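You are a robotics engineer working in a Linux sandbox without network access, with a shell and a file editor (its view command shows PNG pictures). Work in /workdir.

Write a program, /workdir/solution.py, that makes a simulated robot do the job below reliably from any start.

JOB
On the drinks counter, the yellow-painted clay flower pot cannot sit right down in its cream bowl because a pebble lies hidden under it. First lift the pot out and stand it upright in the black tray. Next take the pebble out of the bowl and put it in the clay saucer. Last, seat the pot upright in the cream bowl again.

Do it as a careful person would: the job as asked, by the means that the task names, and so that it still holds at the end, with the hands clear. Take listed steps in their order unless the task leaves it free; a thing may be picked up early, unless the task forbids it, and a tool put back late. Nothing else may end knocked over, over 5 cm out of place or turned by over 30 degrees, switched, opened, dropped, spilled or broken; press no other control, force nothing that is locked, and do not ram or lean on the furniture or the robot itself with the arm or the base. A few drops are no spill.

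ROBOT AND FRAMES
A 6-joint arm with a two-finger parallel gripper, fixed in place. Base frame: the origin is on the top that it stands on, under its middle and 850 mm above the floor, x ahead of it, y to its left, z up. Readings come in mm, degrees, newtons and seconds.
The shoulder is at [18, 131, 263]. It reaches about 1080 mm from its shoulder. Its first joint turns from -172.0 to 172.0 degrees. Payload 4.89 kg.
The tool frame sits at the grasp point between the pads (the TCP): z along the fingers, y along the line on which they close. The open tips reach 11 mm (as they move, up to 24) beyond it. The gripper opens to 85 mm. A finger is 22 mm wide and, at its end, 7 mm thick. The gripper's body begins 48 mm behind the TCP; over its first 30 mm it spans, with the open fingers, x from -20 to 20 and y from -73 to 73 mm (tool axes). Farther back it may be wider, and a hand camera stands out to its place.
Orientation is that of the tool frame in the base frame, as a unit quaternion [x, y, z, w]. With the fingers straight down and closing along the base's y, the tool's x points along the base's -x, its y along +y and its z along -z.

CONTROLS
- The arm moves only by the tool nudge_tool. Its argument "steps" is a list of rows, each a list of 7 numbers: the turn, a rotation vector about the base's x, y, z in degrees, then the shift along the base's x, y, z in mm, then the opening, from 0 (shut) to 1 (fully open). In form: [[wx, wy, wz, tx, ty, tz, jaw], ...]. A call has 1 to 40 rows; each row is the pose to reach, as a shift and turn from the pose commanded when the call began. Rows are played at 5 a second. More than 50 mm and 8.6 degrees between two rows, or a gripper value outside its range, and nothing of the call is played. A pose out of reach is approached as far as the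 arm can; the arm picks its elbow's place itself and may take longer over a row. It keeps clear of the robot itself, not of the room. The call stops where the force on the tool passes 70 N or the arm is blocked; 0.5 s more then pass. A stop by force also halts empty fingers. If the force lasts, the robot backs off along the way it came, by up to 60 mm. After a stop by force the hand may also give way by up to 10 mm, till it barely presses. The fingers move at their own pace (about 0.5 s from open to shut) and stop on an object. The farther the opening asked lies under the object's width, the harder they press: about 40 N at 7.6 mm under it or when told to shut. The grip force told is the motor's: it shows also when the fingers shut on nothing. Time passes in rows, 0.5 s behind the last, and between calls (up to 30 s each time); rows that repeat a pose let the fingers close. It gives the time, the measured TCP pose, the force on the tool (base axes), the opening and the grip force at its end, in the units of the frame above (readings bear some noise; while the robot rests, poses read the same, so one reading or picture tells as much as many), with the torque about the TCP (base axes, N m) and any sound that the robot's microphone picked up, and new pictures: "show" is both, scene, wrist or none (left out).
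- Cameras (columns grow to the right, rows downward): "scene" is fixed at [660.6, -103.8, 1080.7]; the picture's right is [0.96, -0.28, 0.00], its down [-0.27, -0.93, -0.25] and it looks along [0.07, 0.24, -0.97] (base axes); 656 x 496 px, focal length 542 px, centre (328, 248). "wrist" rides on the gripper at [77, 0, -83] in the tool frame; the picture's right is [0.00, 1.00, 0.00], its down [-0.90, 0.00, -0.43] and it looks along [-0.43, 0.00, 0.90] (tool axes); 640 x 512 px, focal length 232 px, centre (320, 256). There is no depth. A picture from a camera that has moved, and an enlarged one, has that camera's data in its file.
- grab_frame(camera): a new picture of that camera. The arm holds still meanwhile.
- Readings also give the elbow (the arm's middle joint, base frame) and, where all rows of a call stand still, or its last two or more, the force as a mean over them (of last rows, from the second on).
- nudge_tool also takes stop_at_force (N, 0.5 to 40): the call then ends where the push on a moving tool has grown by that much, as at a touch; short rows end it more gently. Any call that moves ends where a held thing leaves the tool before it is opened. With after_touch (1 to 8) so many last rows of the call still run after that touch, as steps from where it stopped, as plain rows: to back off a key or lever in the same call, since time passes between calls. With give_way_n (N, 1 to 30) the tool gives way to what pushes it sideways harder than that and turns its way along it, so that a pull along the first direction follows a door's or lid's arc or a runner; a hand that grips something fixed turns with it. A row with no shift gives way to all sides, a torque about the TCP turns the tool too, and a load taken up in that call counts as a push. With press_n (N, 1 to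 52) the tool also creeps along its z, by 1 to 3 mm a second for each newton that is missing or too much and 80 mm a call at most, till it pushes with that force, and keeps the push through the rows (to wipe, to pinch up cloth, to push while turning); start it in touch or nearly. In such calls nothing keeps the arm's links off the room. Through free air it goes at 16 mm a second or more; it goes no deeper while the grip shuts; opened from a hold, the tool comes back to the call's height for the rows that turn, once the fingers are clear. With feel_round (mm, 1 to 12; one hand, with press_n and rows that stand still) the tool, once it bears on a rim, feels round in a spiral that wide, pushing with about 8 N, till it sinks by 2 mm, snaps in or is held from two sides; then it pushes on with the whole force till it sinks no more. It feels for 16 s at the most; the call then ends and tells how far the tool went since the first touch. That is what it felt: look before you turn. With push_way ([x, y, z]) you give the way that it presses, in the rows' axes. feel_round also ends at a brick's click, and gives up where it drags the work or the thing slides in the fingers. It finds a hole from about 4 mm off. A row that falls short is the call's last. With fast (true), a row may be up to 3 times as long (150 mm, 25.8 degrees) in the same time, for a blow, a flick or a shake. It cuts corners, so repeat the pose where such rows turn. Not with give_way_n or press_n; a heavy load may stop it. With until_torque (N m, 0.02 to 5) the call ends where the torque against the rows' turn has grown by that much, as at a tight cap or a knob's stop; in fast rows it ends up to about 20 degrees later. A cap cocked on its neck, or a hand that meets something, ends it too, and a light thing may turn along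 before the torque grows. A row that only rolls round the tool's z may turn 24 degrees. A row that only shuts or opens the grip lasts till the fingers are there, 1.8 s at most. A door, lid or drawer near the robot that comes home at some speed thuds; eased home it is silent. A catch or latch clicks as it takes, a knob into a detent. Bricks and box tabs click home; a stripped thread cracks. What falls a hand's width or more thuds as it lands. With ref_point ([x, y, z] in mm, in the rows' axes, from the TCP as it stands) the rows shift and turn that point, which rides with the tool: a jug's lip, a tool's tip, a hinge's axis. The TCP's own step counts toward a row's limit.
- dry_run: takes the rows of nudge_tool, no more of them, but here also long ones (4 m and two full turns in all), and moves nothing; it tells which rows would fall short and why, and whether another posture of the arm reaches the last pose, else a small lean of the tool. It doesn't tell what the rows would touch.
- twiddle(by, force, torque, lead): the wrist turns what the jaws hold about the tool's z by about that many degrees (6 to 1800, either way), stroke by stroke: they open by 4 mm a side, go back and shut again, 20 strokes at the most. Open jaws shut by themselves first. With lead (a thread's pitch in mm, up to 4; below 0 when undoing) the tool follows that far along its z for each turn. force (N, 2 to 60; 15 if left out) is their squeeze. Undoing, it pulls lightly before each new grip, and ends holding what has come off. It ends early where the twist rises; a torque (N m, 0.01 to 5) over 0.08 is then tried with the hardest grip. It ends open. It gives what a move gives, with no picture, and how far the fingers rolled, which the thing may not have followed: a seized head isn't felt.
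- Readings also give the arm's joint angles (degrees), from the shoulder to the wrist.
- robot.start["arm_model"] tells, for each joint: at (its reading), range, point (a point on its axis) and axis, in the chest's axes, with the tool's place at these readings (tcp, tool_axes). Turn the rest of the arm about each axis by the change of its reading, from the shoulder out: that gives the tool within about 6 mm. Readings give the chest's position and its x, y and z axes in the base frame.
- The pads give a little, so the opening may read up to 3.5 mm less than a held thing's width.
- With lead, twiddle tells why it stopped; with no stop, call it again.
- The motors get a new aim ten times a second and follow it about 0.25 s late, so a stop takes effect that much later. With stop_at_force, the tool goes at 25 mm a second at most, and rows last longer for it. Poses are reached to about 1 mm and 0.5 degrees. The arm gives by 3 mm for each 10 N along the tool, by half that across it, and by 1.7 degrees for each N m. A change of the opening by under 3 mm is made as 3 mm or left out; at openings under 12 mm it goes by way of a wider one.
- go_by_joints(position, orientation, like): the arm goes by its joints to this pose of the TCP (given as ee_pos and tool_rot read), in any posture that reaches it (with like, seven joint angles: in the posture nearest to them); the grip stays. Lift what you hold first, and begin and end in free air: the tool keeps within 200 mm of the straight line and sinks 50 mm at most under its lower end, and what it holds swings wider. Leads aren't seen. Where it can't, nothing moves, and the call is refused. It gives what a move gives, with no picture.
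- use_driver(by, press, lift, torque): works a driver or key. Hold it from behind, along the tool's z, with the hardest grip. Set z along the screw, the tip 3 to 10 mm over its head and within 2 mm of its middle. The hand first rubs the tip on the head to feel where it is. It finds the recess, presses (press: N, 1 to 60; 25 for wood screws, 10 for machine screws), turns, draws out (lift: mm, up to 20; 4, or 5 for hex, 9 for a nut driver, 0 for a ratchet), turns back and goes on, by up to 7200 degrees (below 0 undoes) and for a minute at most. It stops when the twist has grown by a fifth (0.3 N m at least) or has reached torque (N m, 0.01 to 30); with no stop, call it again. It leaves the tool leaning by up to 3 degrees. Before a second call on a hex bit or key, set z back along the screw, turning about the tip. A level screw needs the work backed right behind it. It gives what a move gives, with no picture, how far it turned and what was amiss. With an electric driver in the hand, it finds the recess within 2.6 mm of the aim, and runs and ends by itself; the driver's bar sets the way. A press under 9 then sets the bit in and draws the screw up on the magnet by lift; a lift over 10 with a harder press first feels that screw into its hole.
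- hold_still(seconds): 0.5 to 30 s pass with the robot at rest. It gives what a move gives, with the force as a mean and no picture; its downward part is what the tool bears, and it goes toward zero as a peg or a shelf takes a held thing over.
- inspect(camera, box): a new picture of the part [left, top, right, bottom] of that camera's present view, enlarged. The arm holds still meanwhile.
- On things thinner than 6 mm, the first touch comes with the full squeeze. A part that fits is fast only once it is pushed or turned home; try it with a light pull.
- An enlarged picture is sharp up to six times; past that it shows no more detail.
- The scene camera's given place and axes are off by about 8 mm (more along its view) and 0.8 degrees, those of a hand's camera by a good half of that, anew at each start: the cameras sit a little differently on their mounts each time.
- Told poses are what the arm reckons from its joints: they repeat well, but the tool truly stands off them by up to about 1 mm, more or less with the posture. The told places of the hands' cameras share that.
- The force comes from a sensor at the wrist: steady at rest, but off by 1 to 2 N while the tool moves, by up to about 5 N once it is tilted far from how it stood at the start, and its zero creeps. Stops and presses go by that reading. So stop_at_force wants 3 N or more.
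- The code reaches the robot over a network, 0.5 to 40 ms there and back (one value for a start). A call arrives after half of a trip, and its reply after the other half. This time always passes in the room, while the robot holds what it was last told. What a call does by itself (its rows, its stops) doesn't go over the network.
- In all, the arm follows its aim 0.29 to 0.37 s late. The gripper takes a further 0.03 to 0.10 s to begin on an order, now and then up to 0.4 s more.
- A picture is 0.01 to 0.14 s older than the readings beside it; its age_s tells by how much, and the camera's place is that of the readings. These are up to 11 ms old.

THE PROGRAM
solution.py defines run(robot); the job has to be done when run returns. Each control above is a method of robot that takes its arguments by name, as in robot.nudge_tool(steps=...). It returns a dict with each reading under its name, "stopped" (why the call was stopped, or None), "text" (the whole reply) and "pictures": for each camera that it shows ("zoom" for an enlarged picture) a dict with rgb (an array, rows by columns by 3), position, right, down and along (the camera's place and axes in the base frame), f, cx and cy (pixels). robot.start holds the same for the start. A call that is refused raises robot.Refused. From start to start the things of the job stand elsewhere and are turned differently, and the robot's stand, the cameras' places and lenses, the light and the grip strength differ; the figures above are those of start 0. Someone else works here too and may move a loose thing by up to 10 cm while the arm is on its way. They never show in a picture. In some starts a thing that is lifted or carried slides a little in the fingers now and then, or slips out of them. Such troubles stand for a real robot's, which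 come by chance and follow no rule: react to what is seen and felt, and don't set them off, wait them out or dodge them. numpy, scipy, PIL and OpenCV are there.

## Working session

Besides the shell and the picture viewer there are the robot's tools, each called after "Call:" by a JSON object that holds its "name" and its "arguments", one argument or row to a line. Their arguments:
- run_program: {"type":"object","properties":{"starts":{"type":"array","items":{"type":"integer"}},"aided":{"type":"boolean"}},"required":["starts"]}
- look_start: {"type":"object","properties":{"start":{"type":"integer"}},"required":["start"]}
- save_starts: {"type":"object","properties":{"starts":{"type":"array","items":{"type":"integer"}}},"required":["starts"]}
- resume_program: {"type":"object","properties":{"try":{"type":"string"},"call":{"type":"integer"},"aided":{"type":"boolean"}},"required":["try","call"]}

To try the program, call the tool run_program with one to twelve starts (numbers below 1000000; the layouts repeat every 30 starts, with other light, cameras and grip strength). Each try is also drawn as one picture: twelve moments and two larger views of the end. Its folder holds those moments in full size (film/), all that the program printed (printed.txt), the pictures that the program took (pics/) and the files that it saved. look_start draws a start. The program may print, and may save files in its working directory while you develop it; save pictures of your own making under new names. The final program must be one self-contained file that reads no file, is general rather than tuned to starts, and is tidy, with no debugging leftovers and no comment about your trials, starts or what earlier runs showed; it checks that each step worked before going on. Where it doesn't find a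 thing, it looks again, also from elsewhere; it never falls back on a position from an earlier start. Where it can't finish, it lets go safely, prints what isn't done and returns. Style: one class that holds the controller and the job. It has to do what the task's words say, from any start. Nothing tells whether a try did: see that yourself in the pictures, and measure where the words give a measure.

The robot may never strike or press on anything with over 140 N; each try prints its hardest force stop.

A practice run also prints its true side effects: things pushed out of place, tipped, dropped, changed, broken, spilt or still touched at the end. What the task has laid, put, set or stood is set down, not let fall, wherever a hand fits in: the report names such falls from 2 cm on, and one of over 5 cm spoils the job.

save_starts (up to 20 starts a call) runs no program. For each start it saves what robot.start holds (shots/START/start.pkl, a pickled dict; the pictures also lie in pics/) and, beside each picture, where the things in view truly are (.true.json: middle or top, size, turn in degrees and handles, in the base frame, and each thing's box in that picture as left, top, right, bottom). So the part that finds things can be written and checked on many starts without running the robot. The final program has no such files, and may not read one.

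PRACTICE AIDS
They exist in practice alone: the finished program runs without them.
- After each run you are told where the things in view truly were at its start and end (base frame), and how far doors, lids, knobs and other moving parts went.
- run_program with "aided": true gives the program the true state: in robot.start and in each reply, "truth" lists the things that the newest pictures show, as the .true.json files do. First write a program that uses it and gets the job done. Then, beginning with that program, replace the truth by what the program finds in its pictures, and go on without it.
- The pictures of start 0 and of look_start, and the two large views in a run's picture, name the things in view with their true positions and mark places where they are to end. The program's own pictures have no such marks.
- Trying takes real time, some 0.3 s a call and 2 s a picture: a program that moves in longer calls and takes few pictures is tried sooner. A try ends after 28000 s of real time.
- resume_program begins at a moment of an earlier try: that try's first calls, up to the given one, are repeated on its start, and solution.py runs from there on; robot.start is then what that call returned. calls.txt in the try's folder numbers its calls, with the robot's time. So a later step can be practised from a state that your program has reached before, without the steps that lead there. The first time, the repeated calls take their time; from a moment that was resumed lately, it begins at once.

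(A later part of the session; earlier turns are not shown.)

```bash
cd /workdir; cat shots/1/pics/000_scene.true.json; echo; cat > summ.py <<'E'
import pickle,json,sys,numpy as np
for s in range(40):
    d=pickle.load(open(f'shots/{s}/start.pkl','rb'))
    t=json.load(open(f'shots/{s}/pics/000_scene.true.json'))
    p=d['pictures']['scene']
    print(s,d['ee_pos'],d['tool_rot'],'cam',p['position'],p['along'],p['f'], d['pictures']['wrist']['f'])
    for th in t['things']:
        print('    ',*[th.get(k) for k in ['name','centre','size','yaw','tilt','foot_top_z']])
E
python3 summ.py
```

```text
{"time_s": 0.0, "things": [{"name": "painted flower pot", "centre": [831.0, 129.0, 107.0], "size": [121.0, 121.0, 107.0], "yaw": -89.0, "tilt": 20, "foot_top_z": [35.0, 178.0], "box": [183, 229, 236, 279]}, {"name": "soil block tray", "centre": [579.0, 133.0, 43.0], "size": [220.0, 140.0, 25.0], "yaw": -35.0, "tilt": 0, "foot_top_z": [30.0, 55.0], "box": [226, 299, 292, 392]}, {"name": "large clay saucer", "centre": [1084.0, 121.0, 41.0], "size": [136.0, 129.0, 23.0], "yaw": -88.0, "tilt": 0, "foot_top_z": [30.0, 53.0], "box": [159, 166, 207, 209]}, {"name": "snack bowl", "centre": [850.0, 130.0, 61.0], "size": [144.0, 140.0, 61.0], "yaw": -90.0, "tilt": 0, "foot_top_z": [30.0, 91.0], "box": [183, 225, 238, 263]}, {"name": "patio heater dial", "centre": [645.0, -395.0, 425.0], "handles": [[645.0, -391.0, 425.0]], "moves": "turns", "axis": [0.0, -1.0, 0.0], "pivot": [645.0, -410.0, 425.0], "now": -0.0, "shut_open": [0.0, 140.0], "box": [453, 142, 471, 160]}, {"name": "festoon dimmer dial", "centre": [755.0, -395.0, 425.0], "handles": [[755.0, -391.0, 425.0]], "moves": "turns", "axis": [0.0, -1.0, 0.0], "pivot": [755.0, -410.0, 425.0], "now": -0.0, "shut_open": [0.0, 140.0], "box":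 [420, 99, 437, 117]}, {"name": "kettle lid", "centre": [755.0, -161.0, 245.0], "handles": [[771.0, -160.0, 268.0]], "moves": "turns", "axis": [0.0, -1.0, 0.0], "pivot": [696.0, -160.0, 245.0], "now": -0.0, "shut_open": [0.0, 82.0], "box": [298, 179, 350, 227]}, {"name": "kettle", "centre": [727.0, -160.0, 144.0], "size": [219.0, 156.0, 196.0], "yaw": -180.0, "tilt": 0, "foot_top_z": [46.0, 242.0], "handles": [[633.0, -160.0, 159.0]], "box": [295, 174, 356, 267]}, {"name": "kettle base", "centre": [758.0, -160.0, 42.0], "size": [179.0, 179.0, 23.0], "yaw": 180.0, "tilt": 0, "foot_top_z": [30.0, 53.0], "box": [291, 216, 357, 265]}, {"name": "kettle switch", "centre": [703.0, -63.0, 68.0], "handles": [[700.0, -59.0, 72.0]], "moves": "turns", "axis": [-0.87, -0.5, 0.0], "pivot": [722.0, -97.0, 68.0], "now": 0.0, "shut_open": [0.0, 14.0], "box": [297, 252, 311, 270]}]}
0 [405.1, 251.3, 315.2] [0.0, 1.0, 0.001, 0.0] cam [ 660.6 -103.8 1080.7] [ 0.0681  0.2367 -0.9692] 541.8 231.5
     painted flower pot [887.0, 79.0, 107.0] [121.0, 121.0, 107.0] -89.0 20 [35.0, 178.0]
     soil block tray [693.0, 39.0, 43.0] [220.0, 140.0, 25.0] 55.0 0 [30.0, 55.0]
     large clay saucer [1114.0, 81.0, 41.0] [136.0, 129.0, 23.0] 10.0 0 [30.0, 53.0]
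     snack bowl [906.0, 80.0, 61.0] [144.0, 140.0, 61.0] -90.0 0 [30.0, 91.0]
1 [545.1, -327.4, 350.1] [0.0, 1.0, 0.0, 0.0] cam [ 430.1   33.2 1069.4] [ 0.2691 -0.159  -0.9499] 391.6 231.5
     painted flower pot [831.0, 129.0, 107.0] [121.0, 121.0, 107.0] -89.0 20 [35.0, 178.0]
     soil block tray [579.0, 133.0, 43.0] [220.0, 140.0, 25.0] -35.0 0 [30.0, 55.0]
     large clay saucer [1084.0, 121.0, 41.0] [136.0, 129.0, 23.0] -88.0 0 [30.0, 53.0]
     snack bowl [850.0, 130.0, 61.0] [144.0, 140.0, 61.0] -90.0 0 [30.0, 91.0]
     patio heater dial [645.0, -395.0, 425.0] None None None None
     festoon dimmer dial [755.0, -395.0, 425.0] None None None None
     kettle lid [755.0, -161.0, 245.0] None None None None
     kettle [727.0, -160.0, 144.0] [219.0, 156.0, 196.0] -180.0 0 [46.0, 242.0]
     kettle base [758.0, -160.0, 42.0] [179.0, 179.0, 23.0] 180.0 0 [30.0, 53.0]
     kettle switch [703.0, -63.0, 68.0] None None None None
2 [424.1, -403.4, 323.7] [-0.001, 1.0, 0.0, 0.0] cam [ 657.1 -154.3 1158.2] [-0.0986 -0.1514 -0.9835] 489.8 231.5
     painted flower pot [759.0, -373.0, 107.0] [121.0, 121.0, 107.0] -134.0 20 [35.0, 178.0]
     soil block tray [419.0, -209.0, 43.0] [220.0, 140.0, 25.0] 159.0 0 [30.0, 55.0]
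     large clay saucer [917.0, -587.0, 41.0] [136.0, 129.0, 23.0] -18.0 0 [30.0, 53.0]
     snack bowl [774.0, -386.0, 61.0] [144.0, 140.0, 61.0] -135.0 0 [30.0, 91.0]
     kettle lid [491.0, -576.0, 245.0] None None None None
     kettle [471.0, -556.0, 144.0] [219.0, 156.0, 196.0] 135.0 0 [46.0, 242.0]
     kettle switch [523.0, -471.0, 68.0] None None None None
     kettle base [494.0, -578.0, 42.0] [179.0, 179.0, 23.0] 135.0 0 [30.0, 53.0]
3 [532.2, -170.2, 392.5] [0.001, 1.0, -0.001, 0.0] cam [ 747.   -18.  1123.6] [-0.0463  0.0598 -0.9971] 534.0 231.5
     painted flower pot [780.0, 129.0, 107.0] [121.0, 121.0, 107.0] -89.0 20 [35.0, 178.0]
     soil block tray [555.0, 4.0, 43.0] [220.0, 140.0, 25.0] 96.0 0 [30.0, 55.0]
     large clay saucer [1056.0, 211.0, 41.0] [136.0, 129.0, 23.0] 81.0 0 [30.0, 53.0]
     snack bowl [799.0, 130.0, 61.0] [144.0, 140.0, 61.0] -90.0 0 [30.0, 91.0]
     patio heater dial [695.0, -395.0, 425.0] None None None None
     kettle lid [804.0, -161.0, 245.0] None None None None
     kettle [777.0, -160.0, 144.0] [219.0, 156.0, 196.0] 180.0 0 [46.0, 242.0]
     kettle switch [752.0, -64.0, 68.0] None None None None
     kettle base [808.0, -160.0, 42.0] [179.0, 179.0, 23.0] 180.0 0 [30.0, 53.0]
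4 [449.9, -10.3, 353.8] [0.0, 1.0, -0.001, 0.001] cam [ 786.3 -105.5 1423.4] [-0.1451  0.0377 -0.9887] 681.4 231.5
     painted flower pot [693.0, 79.0, 107.0] [121.0, 121.0, 107.0] -89.0 20 [35.0, 178.0]
     soil block tray [503.0, -157.0, 43.0] [220.0, 140.0, 25.0] -41.0 0 [30.0, 55.0]
     large clay saucer [919.0, 42.0, 41.0] [136.0, 129.0, 23.0] -6.0 0 [30.0, 53.0]
     snack bowl [712.0, 80.0, 61.0] [144.0, 140.0, 61.0] -90.0 0 [30.0, 91.0]
     kettle lid [804.0, -211.0, 245.0] None None None None
     kettle switch [752.0, -114.0, 68.0] None None None None
5 [441.3, -238.1, 304.8] [0.0, 1.0, 0.0, 0.0] cam [ 720.   -61.5 1220.9] [-0.1089  0.0334 -0.9935] 438.1 231.5
     painted flower pot [634.0, 129.0, 107.0] [121.0, 121.0, 107.0] -89.0 20 [35.0, 178.0]
     soil block tray [314.0, 122.0, 43.0] [220.0, 140.0, 25.0] 70.0 0 [30.0, 55.0]
     large clay saucer [1015.0, -14.0, 41.0] [136.0, 129.0, 23.0] 153.0 0 [30.0, 53.0]
     snack bowl [653.0, 130.0, 61.0] [144.0, 140.0, 61.0] -90.0 0 [30.0, 91.0]
     patio heater dial [645.0, -395.0, 425.0] None None None None
     kettle lid [755.0, -161.0, 245.0] None None None None
     kettle [727.0, -160.0, 144.0] [219.0, 156.0, 196.0] -180.0 0 [46.0, 242.0]
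     festoon dimmer dial [755.0, -395.0, 425.0] None None None None
     kettle switch [703.0, -63.0, 68.0] None None None None
     kettle base [758.0, -160.0, 42.0] [179.0, 179.0, 23.0] 180.0 0 [30.0, 53.0]
6 [504.0, 67.8, 363.8] [0.0, 1.0, 0.0, 0.0] cam [ 550.8 -184.7 1120.4] [ 0.192   0.27   -0.9435] 675.1 231.5
     painted flower pot [851.0, 49.0, 107.0] [121.0, 121.0, 107.0] -89.0 20 [35.0, 178.0]
     soil block tray [481.0, 1.0, 43.0] [220.0, 140.0, 25.0] -94.0 0 [30.0, 55.0]
     painted pebble [871.0, 51.0, 46.0] [63.0, 41.0, 23.0] -89.0 0 [34.0, 57.0]
     large clay saucer [1064.0, 136.0, 41.0] [136.0, 129.0, 23.0] -3.0 0 [30.0, 53.0]
     snack bowl [870.0, 50.0, 61.0] [144.0, 140.0, 61.0] -90.0 0 [30.0, 91.0]
     kettle lid [804.0, -211.0, 245.0] None None None None
     kettle switch [752.0, -114.0, 68.0] None None None None
7 [606.5, -0.2, 370.3] [0.0, 1.0, -0.001, 0.0] cam [ 225.7  194.7 1455. ] [ 0.3025 -0.1866 -0.9347] 681.4 231.5
     painted flower pot [700.0, 79.0, 107.0] [121.0, 121.0, 107.0] -89.0 20 [35.0, 178.0]
     soil block tray [441.0, -13.0, 43.0] [220.0, 140.0, 25.0] -117.0 0 [30.0, 55.0]
     large clay saucer [1073.0, -28.0, 41.0] [136.0, 129.0, 23.0] -76.0 0 [30.0, 53.0]
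     snack bowl [719.0, 80.0, 61.0] [144.0, 140.0, 61.0] -90.0 0 [30.0, 91.0]
     kettle lid [805.0, -211.0, 245.0] None None None None
     kettle switch [753.0, -113.0, 68.0] None None None None
     kettle [777.0, -210.0, 144.0] [219.0, 156.0, 196.0] -180.0 0 [46.0, 242.0]
     kettle base [808.0, -210.0, 42.0] [179.0, 179.0, 23.0] 180.0 0 [30.0, 53.0]
8 [419.4, -214.1, 376.7] [0.001, 1.0, 0.001, 0.003] cam [ 693.1  -47.1 1222.7] [-0.1085 -0.0055 -0.9941] 354.6 231.5
     painted flower pot [668.0, 79.0, 107.0] [121.0, 121.0, 107.0] -89.0 20 [35.0, 178.0]
     soil block tray [346.0, 54.0, 43.0] [220.0, 140.0, 25.0] 51.0 0 [30.0, 55.0]
     large clay saucer [1065.0, 50.0, 41.0] [136.0, 129.0, 23.0] 11.0 0 [30.0, 53.0]
     snack bowl [687.0, 80.0, 61.0] [144.0, 140.0, 61.0] -90.0 0 [30.0, 91.0]
     patio heater dial [695.0, -445.0, 425.0] None None None None
     kettle lid [804.0, -211.0, 245.0] None None None None
     kettle [776.0, -210.0, 144.0] [219.0, 156.0, 196.0] 180.0 0 [46.0, 242.0]
9 [468.4, 126.0, 364.8] [0.0, 1.0, 0.0, -0.001] cam [ 802.6  -33.5 1144.2] [-0.1233  0.1215 -0.9849] 501.3 231.5
     painted flower pot [851.0, 95.0, 107.0] [121.0, 121.0, 107.0] -89.0 20 [35.0, 178.0]
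     soil block tray [507.0, 156.0, 43.0] [220.0, 140.0, 25.0] -166.0 0 [30.0, 55.0]
     large clay saucer [1051.0, 48.0, 41.0] [136.0, 129.0, 23.0] -99.0 0 [30.0, 53.0]
     snack bowl [870.0, 96.0, 61.0] [144.0, 140.0, 61.0] -90.0 0 [30.0, 91.0]
10 [467.9, -286.6, 323.0] [0.0, 1.0, -0.001, 0.0] cam [ 701.   -14.1 1149.1] [-0.1323  0.0776 -0.9882] 496.1 231.5
     painted flower pot [723.0, 79.0, 107.0] [121.0, 121.0, 107.0] -89.0 20 [35.0, 178.0]
     soil block tray [392.0, 20.0, 43.0] [220.0, 140.0, 25.0] 157.0 0 [30.0, 55.0]
     large clay saucer [951.0, 121.0, 41.0] [136.0, 129.0, 23.0] 80.0 0 [30.0, 53.0]
     snack bowl [742.0, 80.0, 61.0] [144.0, 140.0, 61.0] -90.0 0 [30.0, 91.0]
     kettle lid [855.0, -211.0, 245.0] None None None None
     kettle [827.0, -210.0, 144.0] [219.0, 156.0, 196.0] -180.0 0 [46.0, 242.0]
11 [565.4, 308.5, 335.1] [0.0, 1.0, 0.0, 0.001] cam [ 949.9 -104.5 1122.1] [-0.196   0.1733 -0.9652] 499.8 231.5
     painted flower pot [870.0, 79.0, 107.0] [121.0, 121.0, 107.0] -89.0 20 [35.0, 178.0]
     soil block tray [559.0, 89.0, 43.0] [220.0, 140.0, 25.0] -43.0 0 [30.0, 55.0]
     large clay saucer [1112.0, 80.0, 41.0] [136.0, 129.0, 23.0] -27.0 0 [30.0, 53.0]
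     snack bowl [889.0, 80.0, 61.0] [144.0, 140.0, 61.0] -90.0 0 [30.0, 91.0]
12 [49.9, -449.2, 349.4] [0.0, 1.0, 0.0, 0.0] cam [ 669.4 -617.7 1123.4] [-0.1591  0.1666 -0.9731] 416.8 231.5
     painted flower pot [659.0, -547.0, 107.0] [121.0, 121.0, 107.0] -134.0 20 [35.0, 178.0]
     soil block tray [453.0, -335.0, 43.0] [220.0, 140.0, 25.0] -162.0 0 [30.0, 55.0]
     large clay saucer [876.0, -642.0, 41.0] [136.0, 129.0, 23.0] 53.0 0 [30.0, 53.0]
     snack bowl [673.0, -560.0, 61.0] [144.0, 140.0, 61.0] -135.0 0 [30.0, 91.0]
     patio heater dial [106.0, -735.0, 425.0] None None None None
     kettle lid [349.0, -647.0, 245.0] None None None None
     festoon dimmer dial [184.0, -813.0, 425.0] None None None None
     kettle [330.0, -627.0, 144.0] [219.0, 156.0, 196.0] 135.0 0 [46.0, 242.0]
     kettle switch [381.0, -542.0, 68.0] None None None None
13 [415.2, 243.3, 339.1] [0.0, 1.0, 0.0, 0.0] cam [ 837.3 -171.1 1167. ] [-0.2191  0.153  -0.9636] 432.7 231.5
     painted flower pot [739.0, 79.0, 107.0] [121.0, 121.0, 107.0] -89.0 20 [35.0, 178.0]
     soil block tray [366.0, 43.0, 43.0] [220.0, 140.0, 25.0] -176.0 0 [30.0, 55.0]
     large clay saucer [1008.0, -53.0, 41.0] [136.0, 129.0, 23.0] -78.0 0 [30.0, 53.0]
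     snack bowl [758.0, 80.0, 61.0] [144.0, 140.0, 61.0] -90.0 0 [30.0, 91.0]
14 [438.7, -227.4, 358.5] [0.0, 1.0, 0.0, 0.001] cam [ 420.9 -607.6 1183.8] [ 0.0398  0.1392 -0.9895] 503.7 231.5
     painted flower pot [621.0, -512.0, 107.0] [121.0, 121.0, 107.0] -134.0 20 [35.0, 178.0]
     soil block tray [272.0, -348.0, 43.0] [220.0, 140.0, 25.0] 175.0 0 [30.0, 55.0]
     large clay saucer [858.0, -677.0, 41.0] [136.0, 129.0, 23.0] -110.0 0 [30.0, 53.0]
     snack bowl [635.0, -525.0, 61.0] [144.0, 140.0, 61.0] -135.0 0 [30.0, 91.0]
     kettle switch [452.0, -542.0, 68.0] None None None None
     kettle lid [420.0, -647.0, 245.0] None None None None
15 [444.6, -67.3, 330.4] [-0.001, 1.0, -0.001, 0.0] cam [ 422.4 -352.3 1070.1] [ 0.1543  0.3645 -0.9183] 619.7 231.5
     painted flower pot [677.0, 79.0, 107.0] [121.0, 121.0, 107.0] -89.0 20 [35.0, 178.0]
     soil block tray [435.0, -108.0, 43.0] [220.0, 140.0, 25.0] 61.0 0 [30.0, 55.0]
     large clay saucer [968.0, 12.0, 41.0] [136.0, 129.0, 23.0] -45.0 0 [30.0, 53.0]
     snack bowl [696.0, 80.0, 61.0] [144.0, 140.0, 61.0] -90.0 0 [30.0, 91.0]
     kettle lid [804.0, -211.0, 245.0] None None None None
     kettle switch [752.0, -114.0, 68.0] None None None None
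     kettle [776.0, -210.0, 144.0] [219.0, 156.0, 196.0] 180.0 0 [46.0, 242.0]
16 [93.4, -536.6, 331.6] [0.002, 1.0, 0.001, 0.002] cam [ 350.6 -275.8 1175. ] [ 0.0749 -0.1534 -0.9853] 407.5 231.5
     painted flower pot [564.0, -497.0, 107.0] [121.0, 121.0, 107.0] -134.0 20 [35.0, 178.0]
     soil block tray [255.0, -306.0, 43.0] [220.0, 140.0, 25.0] -65.0 0 [30.0, 55.0]
     large clay saucer [800.0, -706.0, 41.0] [136.0, 129.0, 23.0] -51.0 0 [30.0, 53.0]
     snack bowl [578.0, -510.0, 61.0] [144.0, 140.0, 61.0] -135.0 0 [30.0, 91.0]
     patio heater dial [106.0, -735.0, 425.0] None None None None
     kettle lid [349.0, -647.0, 245.0] None None None None
     festoon dimmer dial [184.0, -813.0, 425.0] None None None None
     kettle [330.0, -627.0, 144.0] [219.0, 156.0, 196.0] 135.0 0 [46.0, 242.0]
     kettle switch [381.0, -542.0, 68.0] None None None None
     kettle base [352.0, -649.0, 42.0] [179.0, 179.0, 23.0] 135.0 0 [30.0, 53.0]
17 [533.7, 198.5, 397.5] [0.001, 1.0, 0.0, 0.0] cam [ 537.  -251.3 1071.5] [ 0.0967  0.3495 -0.9319] 583.5 231.5
     painted flower pot [768.0, 79.0, 107.0] [121.0, 121.0, 107.0] -89.0 20 [35.0, 178.0]
     soil block tray [509.0, 74.0, 43.0] [220.0, 140.0, 25.0] 107.0 0 [30.0, 55.0]
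     large clay saucer [1003.0, 35.0, 41.0] [136.0, 129.0, 23.0] 154.0 0 [30.0, 53.0]
     snack bowl [787.0, 80.0, 61.0] [144.0, 140.0, 61.0] -90.0 0 [30.0, 91.0]
18 [554.3, -250.9, 380.7] [0.0, 1.0, 0.0, 0.0] cam [ 833.5  113.5 1170.8] [-0.1546 -0.0255 -0.9876] 383.4 231.5
     painted flower pot [744.0, 79.0, 107.0] [121.0, 121.0, 107.0] -89.0 20 [35.0, 178.0]
     soil block tray [474.0, 95.0, 43.0] [220.0, 140.0, 25.0] -83.0 0 [30.0, 55.0]
     large clay saucer [1109.0, 149.0, 41.0] [136.0, 129.0, 23.0] -88.0 0 [30.0, 53.0]
     snack bowl [763.0, 80.0, 61.0] [144.0, 140.0, 61.0] -90.0 0 [30.0, 91.0]
     patio heater dial [745.0, -445.0, 425.0] None None None None
     kettle lid [854.0, -211.0, 245.0] None None None None
     festoon dimmer dial [855.0, -445.0, 425.0] None None None None
     kettle [826.0, -210.0, 144.0] [219.0, 156.0, 196.0] 180.0 0 [46.0, 242.0]
     kettle switch [802.0, -114.0, 68.0] None None None None
19 [360.0, -485.5, 344.8] [0.0, 1.0, 0.0, 0.0] cam [ 567.4 -104.6 1063.7] [ 0.0222 -0.3025 -0.9529] 560.0 231.5
     painted flower pot [717.0, -463.0, 107.0] [121.0, 121.0, 107.0] -134.0 20 [35.0, 178.0]
     soil block tray [541.0, -250.0, 43.0] [220.0, 140.0, 25.0] 174.0 0 [30.0, 55.0]
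     large clay saucer [897.0, -625.0, 41.0] [136.0, 129.0, 23.0] 141.0 0 [30.0, 53.0]
     snack bowl [731.0, -476.0, 61.0] [144.0, 140.0, 61.0] -135.0 0 [30.0, 91.0]
     kettle lid [420.0, -576.0, 245.0] None None None None
     kettle [401.0, -556.0, 144.0] [219.0, 156.0, 196.0] 135.0 0 [46.0, 242.0]
     patio heater dial [177.0, -665.0, 425.0] None None None None
     kettle switch [452.0, -471.0, 68.0] None None None None
     kettle base [423.0, -578.0, 42.0] [179.0, 179.0, 23.0] 135.0 0 [30.0, 53.0]
20 [530.7, 67.9, 407.0] [0.0, 1.0, 0.0, 0.0] cam [ 663.4 -243.  1135.9] [ 0.1018  0.2947 -0.9502] 681.4 231.5
     painted flower pot [765.0, 79.0, 107.0] [121.0, 121.0, 107.0] -89.0 20 [35.0, 178.0]
     soil block tray [524.0, 102.0, 43.0] [220.0, 140.0, 25.0] 133.0 0 [30.0, 55.0]
     large clay saucer [1031.0, -87.0, 41.0] [136.0, 129.0, 23.0] -60.0 0 [30.0, 53.0]
     snack bowl [784.0, 80.0, 61.0] [144.0, 140.0, 61.0] -90.0 0 [30.0, 91.0]
     kettle lid [804.0, -211.0, 245.0] None None None None
     kettle switch [752.0, -114.0, 68.0] None None None None
21 [508.4, 213.2, 395.1] [-0.001, 1.0, 0.0, 0.001] cam [ 550.6 -244.4 1127.4] [ 0.014   0.2582 -0.966 ] 542.2 231.5
     painted flower pot [801.0, 25.0, 107.0] [121.0, 121.0, 107.0] -89.0 20 [35.0, 178.0]
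     soil block tray [418.0, -88.0, 43.0] [220.0, 140.0, 25.0] -54.0 0 [30.0, 55.0]
     large clay saucer [994.0, 153.0, 41.0] [136.0, 129.0, 23.0] 59.0 0 [30.0, 53.0]
     snack bowl [820.0, 26.0, 61.0] [144.0, 140.0, 61.0] -90.0 0 [30.0, 91.0]
22 [425.8, 445.7, 370.9] [0.001, 1.0, 0.0, 0.0] cam [ 457.3 -160.  1181.5] [ 0.0666  0.2035 -0.9768] 521.7 231.5
     painted flower pot [674.0, 129.0, 107.0] [121.0, 121.0, 107.0] -89.0 20 [35.0, 178.0]
     soil block tray [310.0, 7.0, 43.0] [220.0, 140.0, 25.0] -58.0 0 [30.0, 55.0]
     large clay saucer [997.0, 35.0, 41.0] [136.0, 129.0, 23.0] -88.0 0 [30.0, 53.0]
     snack bowl [693.0, 130.0, 61.0] [144.0, 140.0, 61.0] -90.0 0 [30.0, 91.0]
23 [453.1, 38.8, 350.7] [0.001, 1.0, 0.0, -0.001] cam [ 708.1  389.5 1030.9] [-0.0533 -0.3625 -0.9304] 621.3 231.5
     painted flower pot [801.0, 79.0, 107.0] [121.0, 121.0, 107.0] -89.0 20 [35.0, 178.0]
     soil block tray [570.0, 71.0, 43.0] [220.0, 140.0, 25.0] -154.0 0 [30.0, 55.0]
     large clay saucer [980.0, 38.0, 41.0] [136.0, 129.0, 23.0] -4.0 0 [30.0, 53.0]
     snack bowl [820.0, 80.0, 61.0] [144.0, 140.0, 61.0] -90.0 0 [30.0, 91.0]
     kettle switch [752.0, -114.0, 68.0] None None None None
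     kettle lid [804.0, -211.0, 245.0] None None None None
24 [435.8, -436.2, 399.3] [0.0, 1.0, 0.001, 0.0] cam [ 465.1 -173.1 1158.3] [ 0.0887 -0.1573 -0.9836] 403.7 231.5
     painted flower pot [630.0, -432.0, 107.0] [121.0, 121.0, 107.0] -134.0 20 [35.0, 178.0]
     soil block tray [453.0, -165.0, 43.0] [220.0, 140.0, 25.0] 112.0 0 [30.0, 55.0]
     large clay saucer [882.0, -634.0, 41.0] [136.0, 129.0, 23.0] 128.0 0 [30.0, 53.0]
     snack bowl [644.0, -445.0, 61.0] [144.0, 140.0, 61.0] -135.0 0 [30.0, 91.0]
     kettle lid [420.0, -576.0, 245.0] None None None None
     kettle [401.0, -556.0, 144.0] [219.0, 156.0, 196.0] 135.0 0 [46.0, 242.0]
     kettle switch [452.0, -471.0, 68.0] None None None None
     patio heater dial [177.0, -665.0, 425.0] None None None None
     festoon dimmer dial [255.0, -742.0, 425.0] None None None None
     kettle base [423.0, -578.0, 42.0] [179.0, 179.0, 23.0] 135.0 0 [30.0, 53.0]
25 [411.0, -394.1, 394.7] [-0.001, 1.0, 0.0, 0.0] cam [ 499.9  -91.2 1175.5] [ 0.0156 -0.1935 -0.981 ] 570.1 231.5
     painted flower pot [628.0, -375.0, 107.0] [121.0, 121.0, 107.0] -134.0 20 [35.0, 178.0]
     soil block tray [373.0, -121.0, 43.0] [220.0, 140.0, 25.0] 93.0 0 [30.0, 55.0]
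     large clay saucer [918.0, -547.0, 41.0] [136.0, 129.0, 23.0] -134.0 0 [30.0, 53.0]
     snack bowl [643.0, -388.0, 61.0] [144.0, 140.0, 61.0] -135.0 0 [30.0, 91.0]
     kettle lid [420.0, -576.0, 245.0] None None None None
     kettle [401.0, -556.0, 144.0] [219.0, 156.0, 196.0] 135.0 0 [46.0, 242.0]
     kettle switch [452.0, -471.0, 68.0] None None None None
     patio heater dial [177.0, -665.0, 425.0] None None None None
     kettle base [423.0, -578.0, 42.0] [179.0, 179.0, 23.0] 135.0 0 [30.0, 53.0]
26 [481.9, -38.5, 369.0] [-0.002, 1.0, 0.0, 0.0] cam [ 421.7   57.2 1077.1] [ 0.3302 -0.0212 -0.9437] 469.5 231.5
     painted flower pot [933.0, 79.0, 107.0] [121.0, 121.0, 107.0] -89.0 20 [35.0, 178.0]
     soil block tray [624.0, 116.0, 43.0] [220.0, 140.0, 25.0] -12.0 0 [30.0, 55.0]
     large clay saucer [1080.0, -92.0, 41.0] [136.0, 129.0, 23.0] 161.0 0 [30.0, 53.0]
     snack bowl [952.0, 80.0, 61.0] [144.0, 140.0, 61.0] -90.0 0 [30.0, 91.0]
     kettle lid [804.0, -211.0, 245.0] None None None None
     kettle switch [752.0, -114.0, 68.0] None None None None
     kettle [776.0, -210.0, 144.0] [219.0, 156.0, 196.0] 180.0 0 [46.0, 242.0]
27 [549.8, 310.5, 346.8] [-0.001, 1.0, 0.0, 0.001] cam [ 881.2  -43.6 1172.2] [-0.1833  0.0642 -0.981 ] 410.8 231.5
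     painted flower pot [780.0, 79.0, 107.0] [121.0, 121.0, 107.0] -89.0 20 [35.0, 178.0]
     soil block tray [483.0, 46.0, 43.0] [220.0, 140.0, 25.0] -30.0 0 [30.0, 55.0]
     large clay saucer [1082.0, 35.0, 41.0] [136.0, 129.0, 23.0] -116.0 0 [30.0, 53.0]
     snack bowl [799.0, 80.0, 61.0] [144.0, 140.0, 61.0] -90.0 0 [30.0, 91.0]
28 [435.7, 320.6, 309.4] [0.0, 1.0, 0.0, -0.001] cam [ 837.7   85.4 1111.4] [-0.161   0.0012 -0.987 ] 430.8 231.5
     painted flower pot [706.0, 129.0, 107.0] [121.0, 121.0, 107.0] -89.0 20 [35.0, 178.0]
     soil block tray [558.0, 87.0, 43.0] [220.0, 140.0, 25.0] -91.0 0 [30.0, 55.0]
     large clay saucer [989.0, 63.0, 41.0] [136.0, 129.0, 23.0] 107.0 0 [30.0, 53.0]
     snack bowl [725.0, 130.0, 61.0] [144.0, 140.0, 61.0] -90.0 0 [30.0, 91.0]
29 [465.0, -141.4, 348.3] [0.0, 1.0, -0.001, 0.001] cam [ 218.6  -26.7 1452.7] [ 0.3415  0.0251 -0.9396] 603.8 231.5
     painted flower pot [851.0, 125.0, 107.0] [121.0, 121.0, 107.0] -89.0 20 [35.0, 178.0]
     soil block tray [499.0, 18.0, 43.0] [220.0, 140.0, 25.0] -67.0 0 [30.0, 55.0]
     large clay saucer [1098.0, -79.0, 43.0] [136.0, 129.0, 23.0] -168.0 1 [30.0, 56.0]
     snack bowl [870.0, 126.0, 61.0] [144.0, 140.0, 61.0] -90.0 0 [30.0, 91.0]
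     kettle lid [804.0, -211.0, 245.0] None None None None
     patio heater dial [695.0, -445.0, 425.0] None None None None
     kettle [776.0, -210.0, 144.0] [219.0, 156.0, 196.0] 180.0 0 [46.0, 242.0]
     kettle switch [752.0, -114.0, 68.0] None None None None
30 [404.1, 423.4, 310.9] [0.0, 1.0, 0.0, 0.0] cam [ 760.3   65.3 1143.2] [-0.0683  0.1069 -0.9919] 464.1 231.5
     painted flower pot [887.0, 79.0, 107.0] [121.0, 121.0, 107.0] -89.0 20 [35.0, 178.0]
     soil block tray [693.0, 39.0, 43.0] [220.0, 140.0, 25.0] 55.0 0 [30.0, 55.0]
     large clay saucer [1114.0, 81.0, 41.0] [136.0, 129.0, 23.0] 10.0 0 [30.0, 53.0]
     snack bowl [906.0, 80.0, 61.0] [144.0, 140.0, 61.0] -90.0 0 [30.0, 91.0]
31 [450.9, -82.6, 389.6] [0.0, 1.0, 0.0, 0.0] cam [ 538.5  205.9 1089. ] [ 0.182  -0.1291 -0.9748] 528.1 231.5
     painted flower pot [831.0, 129.0, 107.0] [121.0, 121.0, 107.0] -89.0 20 [35.0, 178.0]
     soil block tray [579.0, 133.0, 43.0] [220.0, 140.0, 25.0] -35.0 0 [30.0, 55.0]
     large clay saucer [1084.0, 121.0, 41.0] [136.0, 129.0, 23.0] -88.0 0 [30.0, 53.0]
     snack bowl [850.0, 130.0, 61.0] [144.0, 140.0, 61.0] -90.0 0 [30.0, 91.0]
     kettle lid [755.0, -161.0, 245.0] None None None None
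     patio heater dial [645.0, -395.0, 425.0] None None None None
     kettle [727.0, -160.0, 144.0] [219.0, 156.0, 196.0] -180.0 0 [46.0, 242.0]
     kettle switch [703.0, -63.0, 68.0] None None None None
     festoon dimmer dial [755.0, -395.0, 425.0] None None None None
32 [384.9, -295.9, 334.2] [-0.001, 1.0, 0.0, 0.001] cam [ 541.8 -304.9 1177.8] [ 0.0107 -0.0386 -0.9992] 389.2 231.5
     painted flower pot [759.0, -373.0, 107.0] [121.0, 121.0, 107.0] -134.0 20 [35.0, 178.0]
     soil block tray [419.0, -209.0, 43.0] [220.0, 140.0, 25.0] 159.0 0 [30.0, 55.0]
     large clay saucer [917.0, -587.0, 41.0] [136.0, 129.0, 23.0] -18.0 0 [30.0, 53.0]
     snack bowl [774.0, -386.0, 61.0] [144.0, 140.0, 61.0] -135.0 0 [30.0, 91.0]
     kettle lid [491.0, -576.0, 245.0] None None None None
     kettle switch [523.0, -471.0, 68.0] None None None None
     kettle [471.0, -556.0, 144.0] [219.0, 156.0, 196.0] 135.0 0 [46.0, 242.0]
     patio heater dial [248.0, -665.0, 425.0] None None None None
     kettle base [494.0, -578.0, 42.0] [179.0, 179.0, 23.0] 135.0 0 [30.0, 53.0]
33 [357.6, 336.1, 334.7] [0.0, 1.0, -0.001, -0.001] cam [ 550.8 -155.2 1063.9] [ 0.1226  0.3036 -0.9449] 642.3 231.5
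     painted flower pot [780.0, 129.0, 107.0] [121.0, 121.0, 107.0] -89.0 20 [35.0, 178.0]
     soil block tray [555.0, 4.0, 43.0] [220.0, 140.0, 25.0] 96.0 0 [30.0, 55.0]
     painted pebble [800.0, 131.0, 46.0] [63.0, 41.0, 23.0] -89.0 0 [34.0, 57.0]
     large clay saucer [1056.0, 211.0, 41.0] [136.0, 129.0, 23.0] 81.0 0 [30.0, 53.0]
     snack bowl [799.0, 130.0, 61.0] [144.0, 140.0, 61.0] -90.0 0 [30.0, 91.0]
34 [437.6, 50.4, 363.6] [0.0, 1.0, 0.001, 0.0] cam [ 692.9 -194.1 1072.4] [-0.1189  0.1687 -0.9785] 598.4 231.5
     painted flower pot [693.0, 79.0, 107.0] [121.0, 121.0, 107.0] -89.0 20 [35.0, 178.0]
     soil block tray [503.0, -157.0, 43.0] [220.0, 140.0, 25.0] -41.0 0 [30.0, 55.0]
     large clay saucer [919.0, 42.0, 41.0] [136.0, 129.0, 23.0] -6.0 0 [30.0, 53.0]
     snack bowl [712.0, 80.0, 61.0] [144.0, 140.0, 61.0] -90.0 0 [30.0, 91.0]
35 [467.4, -318.0, 308.3] [-0.003, 1.0, 0.001, 0.0] cam [ 412.8 -330.3 1164.9] [ 0.1223  0.4066 -0.9054] 514.1 231.5
     painted flower pot [634.0, 129.0, 107.0] [121.0, 121.0, 107.0] -89.0 20 [35.0, 178.0]
     soil block tray [314.0, 122.0, 43.0] [220.0, 140.0, 25.0] 70.0 0 [30.0, 55.0]
     large clay saucer [1015.0, -14.0, 41.0] [136.0, 129.0, 23.0] 153.0 0 [30.0, 53.0]
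     snack bowl [653.0, 130.0, 61.0] [144.0, 140.0, 61.0] -90.0 0 [30.0, 91.0]
     patio heater dial [645.0, -395.0, 425.0] None None None None
     festoon dimmer dial [755.0, -395.0, 425.0] None None None None
     kettle lid [755.0, -161.0, 245.0] None None None None
     kettle [727.0, -160.0, 144.0] [219.0, 156.0, 196.0] -180.0 0 [46.0, 242.0]
     kettle switch [703.0, -63.0, 68.0] None None None None
     kettle base [758.0, -160.0, 42.0] [179.0, 179.0, 23.0] 180.0 0 [30.0, 53.0]
36 [446.2, 153.7, 412.3] [-0.001, 1.0, 0.0, 0.0] cam [ 448.2  -47.  1124.1] [ 0.2922  0.1341 -0.9469] 532.8 231.5
     painted flower pot [851.0, 49.0, 107.0] [121.0, 121.0, 107.0] -89.0 20 [35.0, 178.0]
     soil block tray [481.0, 1.0, 43.0] [220.0, 140.0, 25.0] -94.0 0 [30.0, 55.0]
     large clay saucer [1064.0, 136.0, 41.0] [136.0, 129.0, 23.0] -3.0 0 [30.0, 53.0]
     snack bowl [870.0, 50.0, 61.0] [144.0, 140.0, 61.0] -90.0 0 [30.0, 91.0]
37 [440.2, -244.4, 410.8] [0.0, 1.0, 0.0, 0.0] cam [ 812.8  153.8 1157.1] [-0.1798 -0.236  -0.955 ] 588.4 231.5
     painted flower pot [700.0, 79.0, 107.0] [121.0, 121.0, 107.0] -89.0 20 [35.0, 178.0]
     soil block tray [441.0, -13.0, 43.0] [220.0, 140.0, 25.0] -117.0 0 [30.0, 55.0]
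     large clay saucer [1073.0, -28.0, 41.0] [136.0, 129.0, 23.0] -76.0 0 [30.0, 53.0]
     snack bowl [719.0, 80.0, 61.0] [144.0, 140.0, 61.0] -90.0 0 [30.0, 91.0]
     patio heater dial [695.0, -445.0, 425.0] None None None None
     kettle lid [805.0, -211.0, 245.0] None None None None
     festoon dimmer dial [805.0, -445.0, 425.0] None None None None
38 [543.9, -294.2, 308.9] [0.0, 1.0, 0.0, 0.0] cam [ 440.7  152.  1188. ] [ 0.1942 -0.0659 -0.9788] 434.0 231.5
     painted flower pot [668.0, 79.0, 107.0] [121.0, 121.0, 107.0] -89.0 20 [35.0, 178.0]
     soil block tray [346.0, 54.0, 43.0] [220.0, 140.0, 25.0] 51.0 0 [30.0, 55.0]
     large clay saucer [1065.0, 50.0, 41.0] [136.0, 129.0, 23.0] 11.0 0 [30.0, 53.0]
     snack bowl [687.0, 80.0, 61.0] [144.0, 140.0, 61.0] -90.0 0 [30.0, 91.0]
     patio heater dial [695.0, -445.0, 425.0] None None None None
     kettle lid [805.0, -211.0, 245.0] None None None None
     kettle [777.0, -210.0, 144.0] [219.0, 156.0, 196.0] -180.0 0 [46.0, 242.0]
     festoon dimmer dial [805.0, -445.0, 425.0] None None None None
     kettle switch [753.0, -113.0, 68.0] None None None None
     kettle base [808.0, -210.0, 42.0] [179.0, 179.0, 23.0] 180.0 0 [30.0, 53.0]
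39 [391.9, -210.9, 378.5] [0.0, 1.0, 0.0, 0.0] cam [ 854.7  -82.2 1123.9] [-0.1676  0.1711 -0.9709] 497.7 231.5
     painted flower pot [851.0, 95.0, 107.0] [121.0, 121.0, 107.0] -89.0 20 [35.0, 178.0]
     soil block tray [507.0, 156.0, 43.0] [220.0, 140.0, 25.0] -166.0 0 [30.0, 55.0]
     large clay saucer [1051.0, 48.0, 41.0] [136.0, 129.0, 23.0] -99.0 0 [30.0, 53.0]
     snack bowl [870.0, 96.0, 61.0] [144.0, 140.0, 61.0] -90.0 0 [30.0, 91.0]
     patio heater dial [695.0, -395.0, 425.0] None None None None
     kettle lid [805.0, -161.0, 245.0] None None None None
```

```bash
cd /workdir; mkdir -p my; cat > mont.py <<'E'
import pickle,numpy as np,cv2,sys
def mont(ims,cols):
    h=max(i.shape[0] for i in ims);w=max(i.shape[1] for i in ims)
    rows=(len(ims)+cols-1)//cols
    M=np.zeros((rows*h,cols*w,3),np.uint8)
    for k,i in enumerate(ims):
        M[k//cols*h:k//cols*h+i.shape[0],k%cols*w:k%cols*w+i.shape[1]]=i
    return M
if __name__=='__main__':
  for b in range(0,36,9):
    ims=[]
    for s in range(b,b+9):
        d=pickle.load(open(f'shots/{s}/start.pkl','rb'))
        im=d['pictures']['scene']['rgb'][:,:,::-1].copy()
        cv2.putText(im,str(s),(5,25),0,0.9,(0,255,255),2)
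        ims.append(im)
    cv2.imwrite(f'my/scene_{b}.jpg',mont(ims,3),[1,92])
E
python3 mont.py
```

```text
(no output)
```

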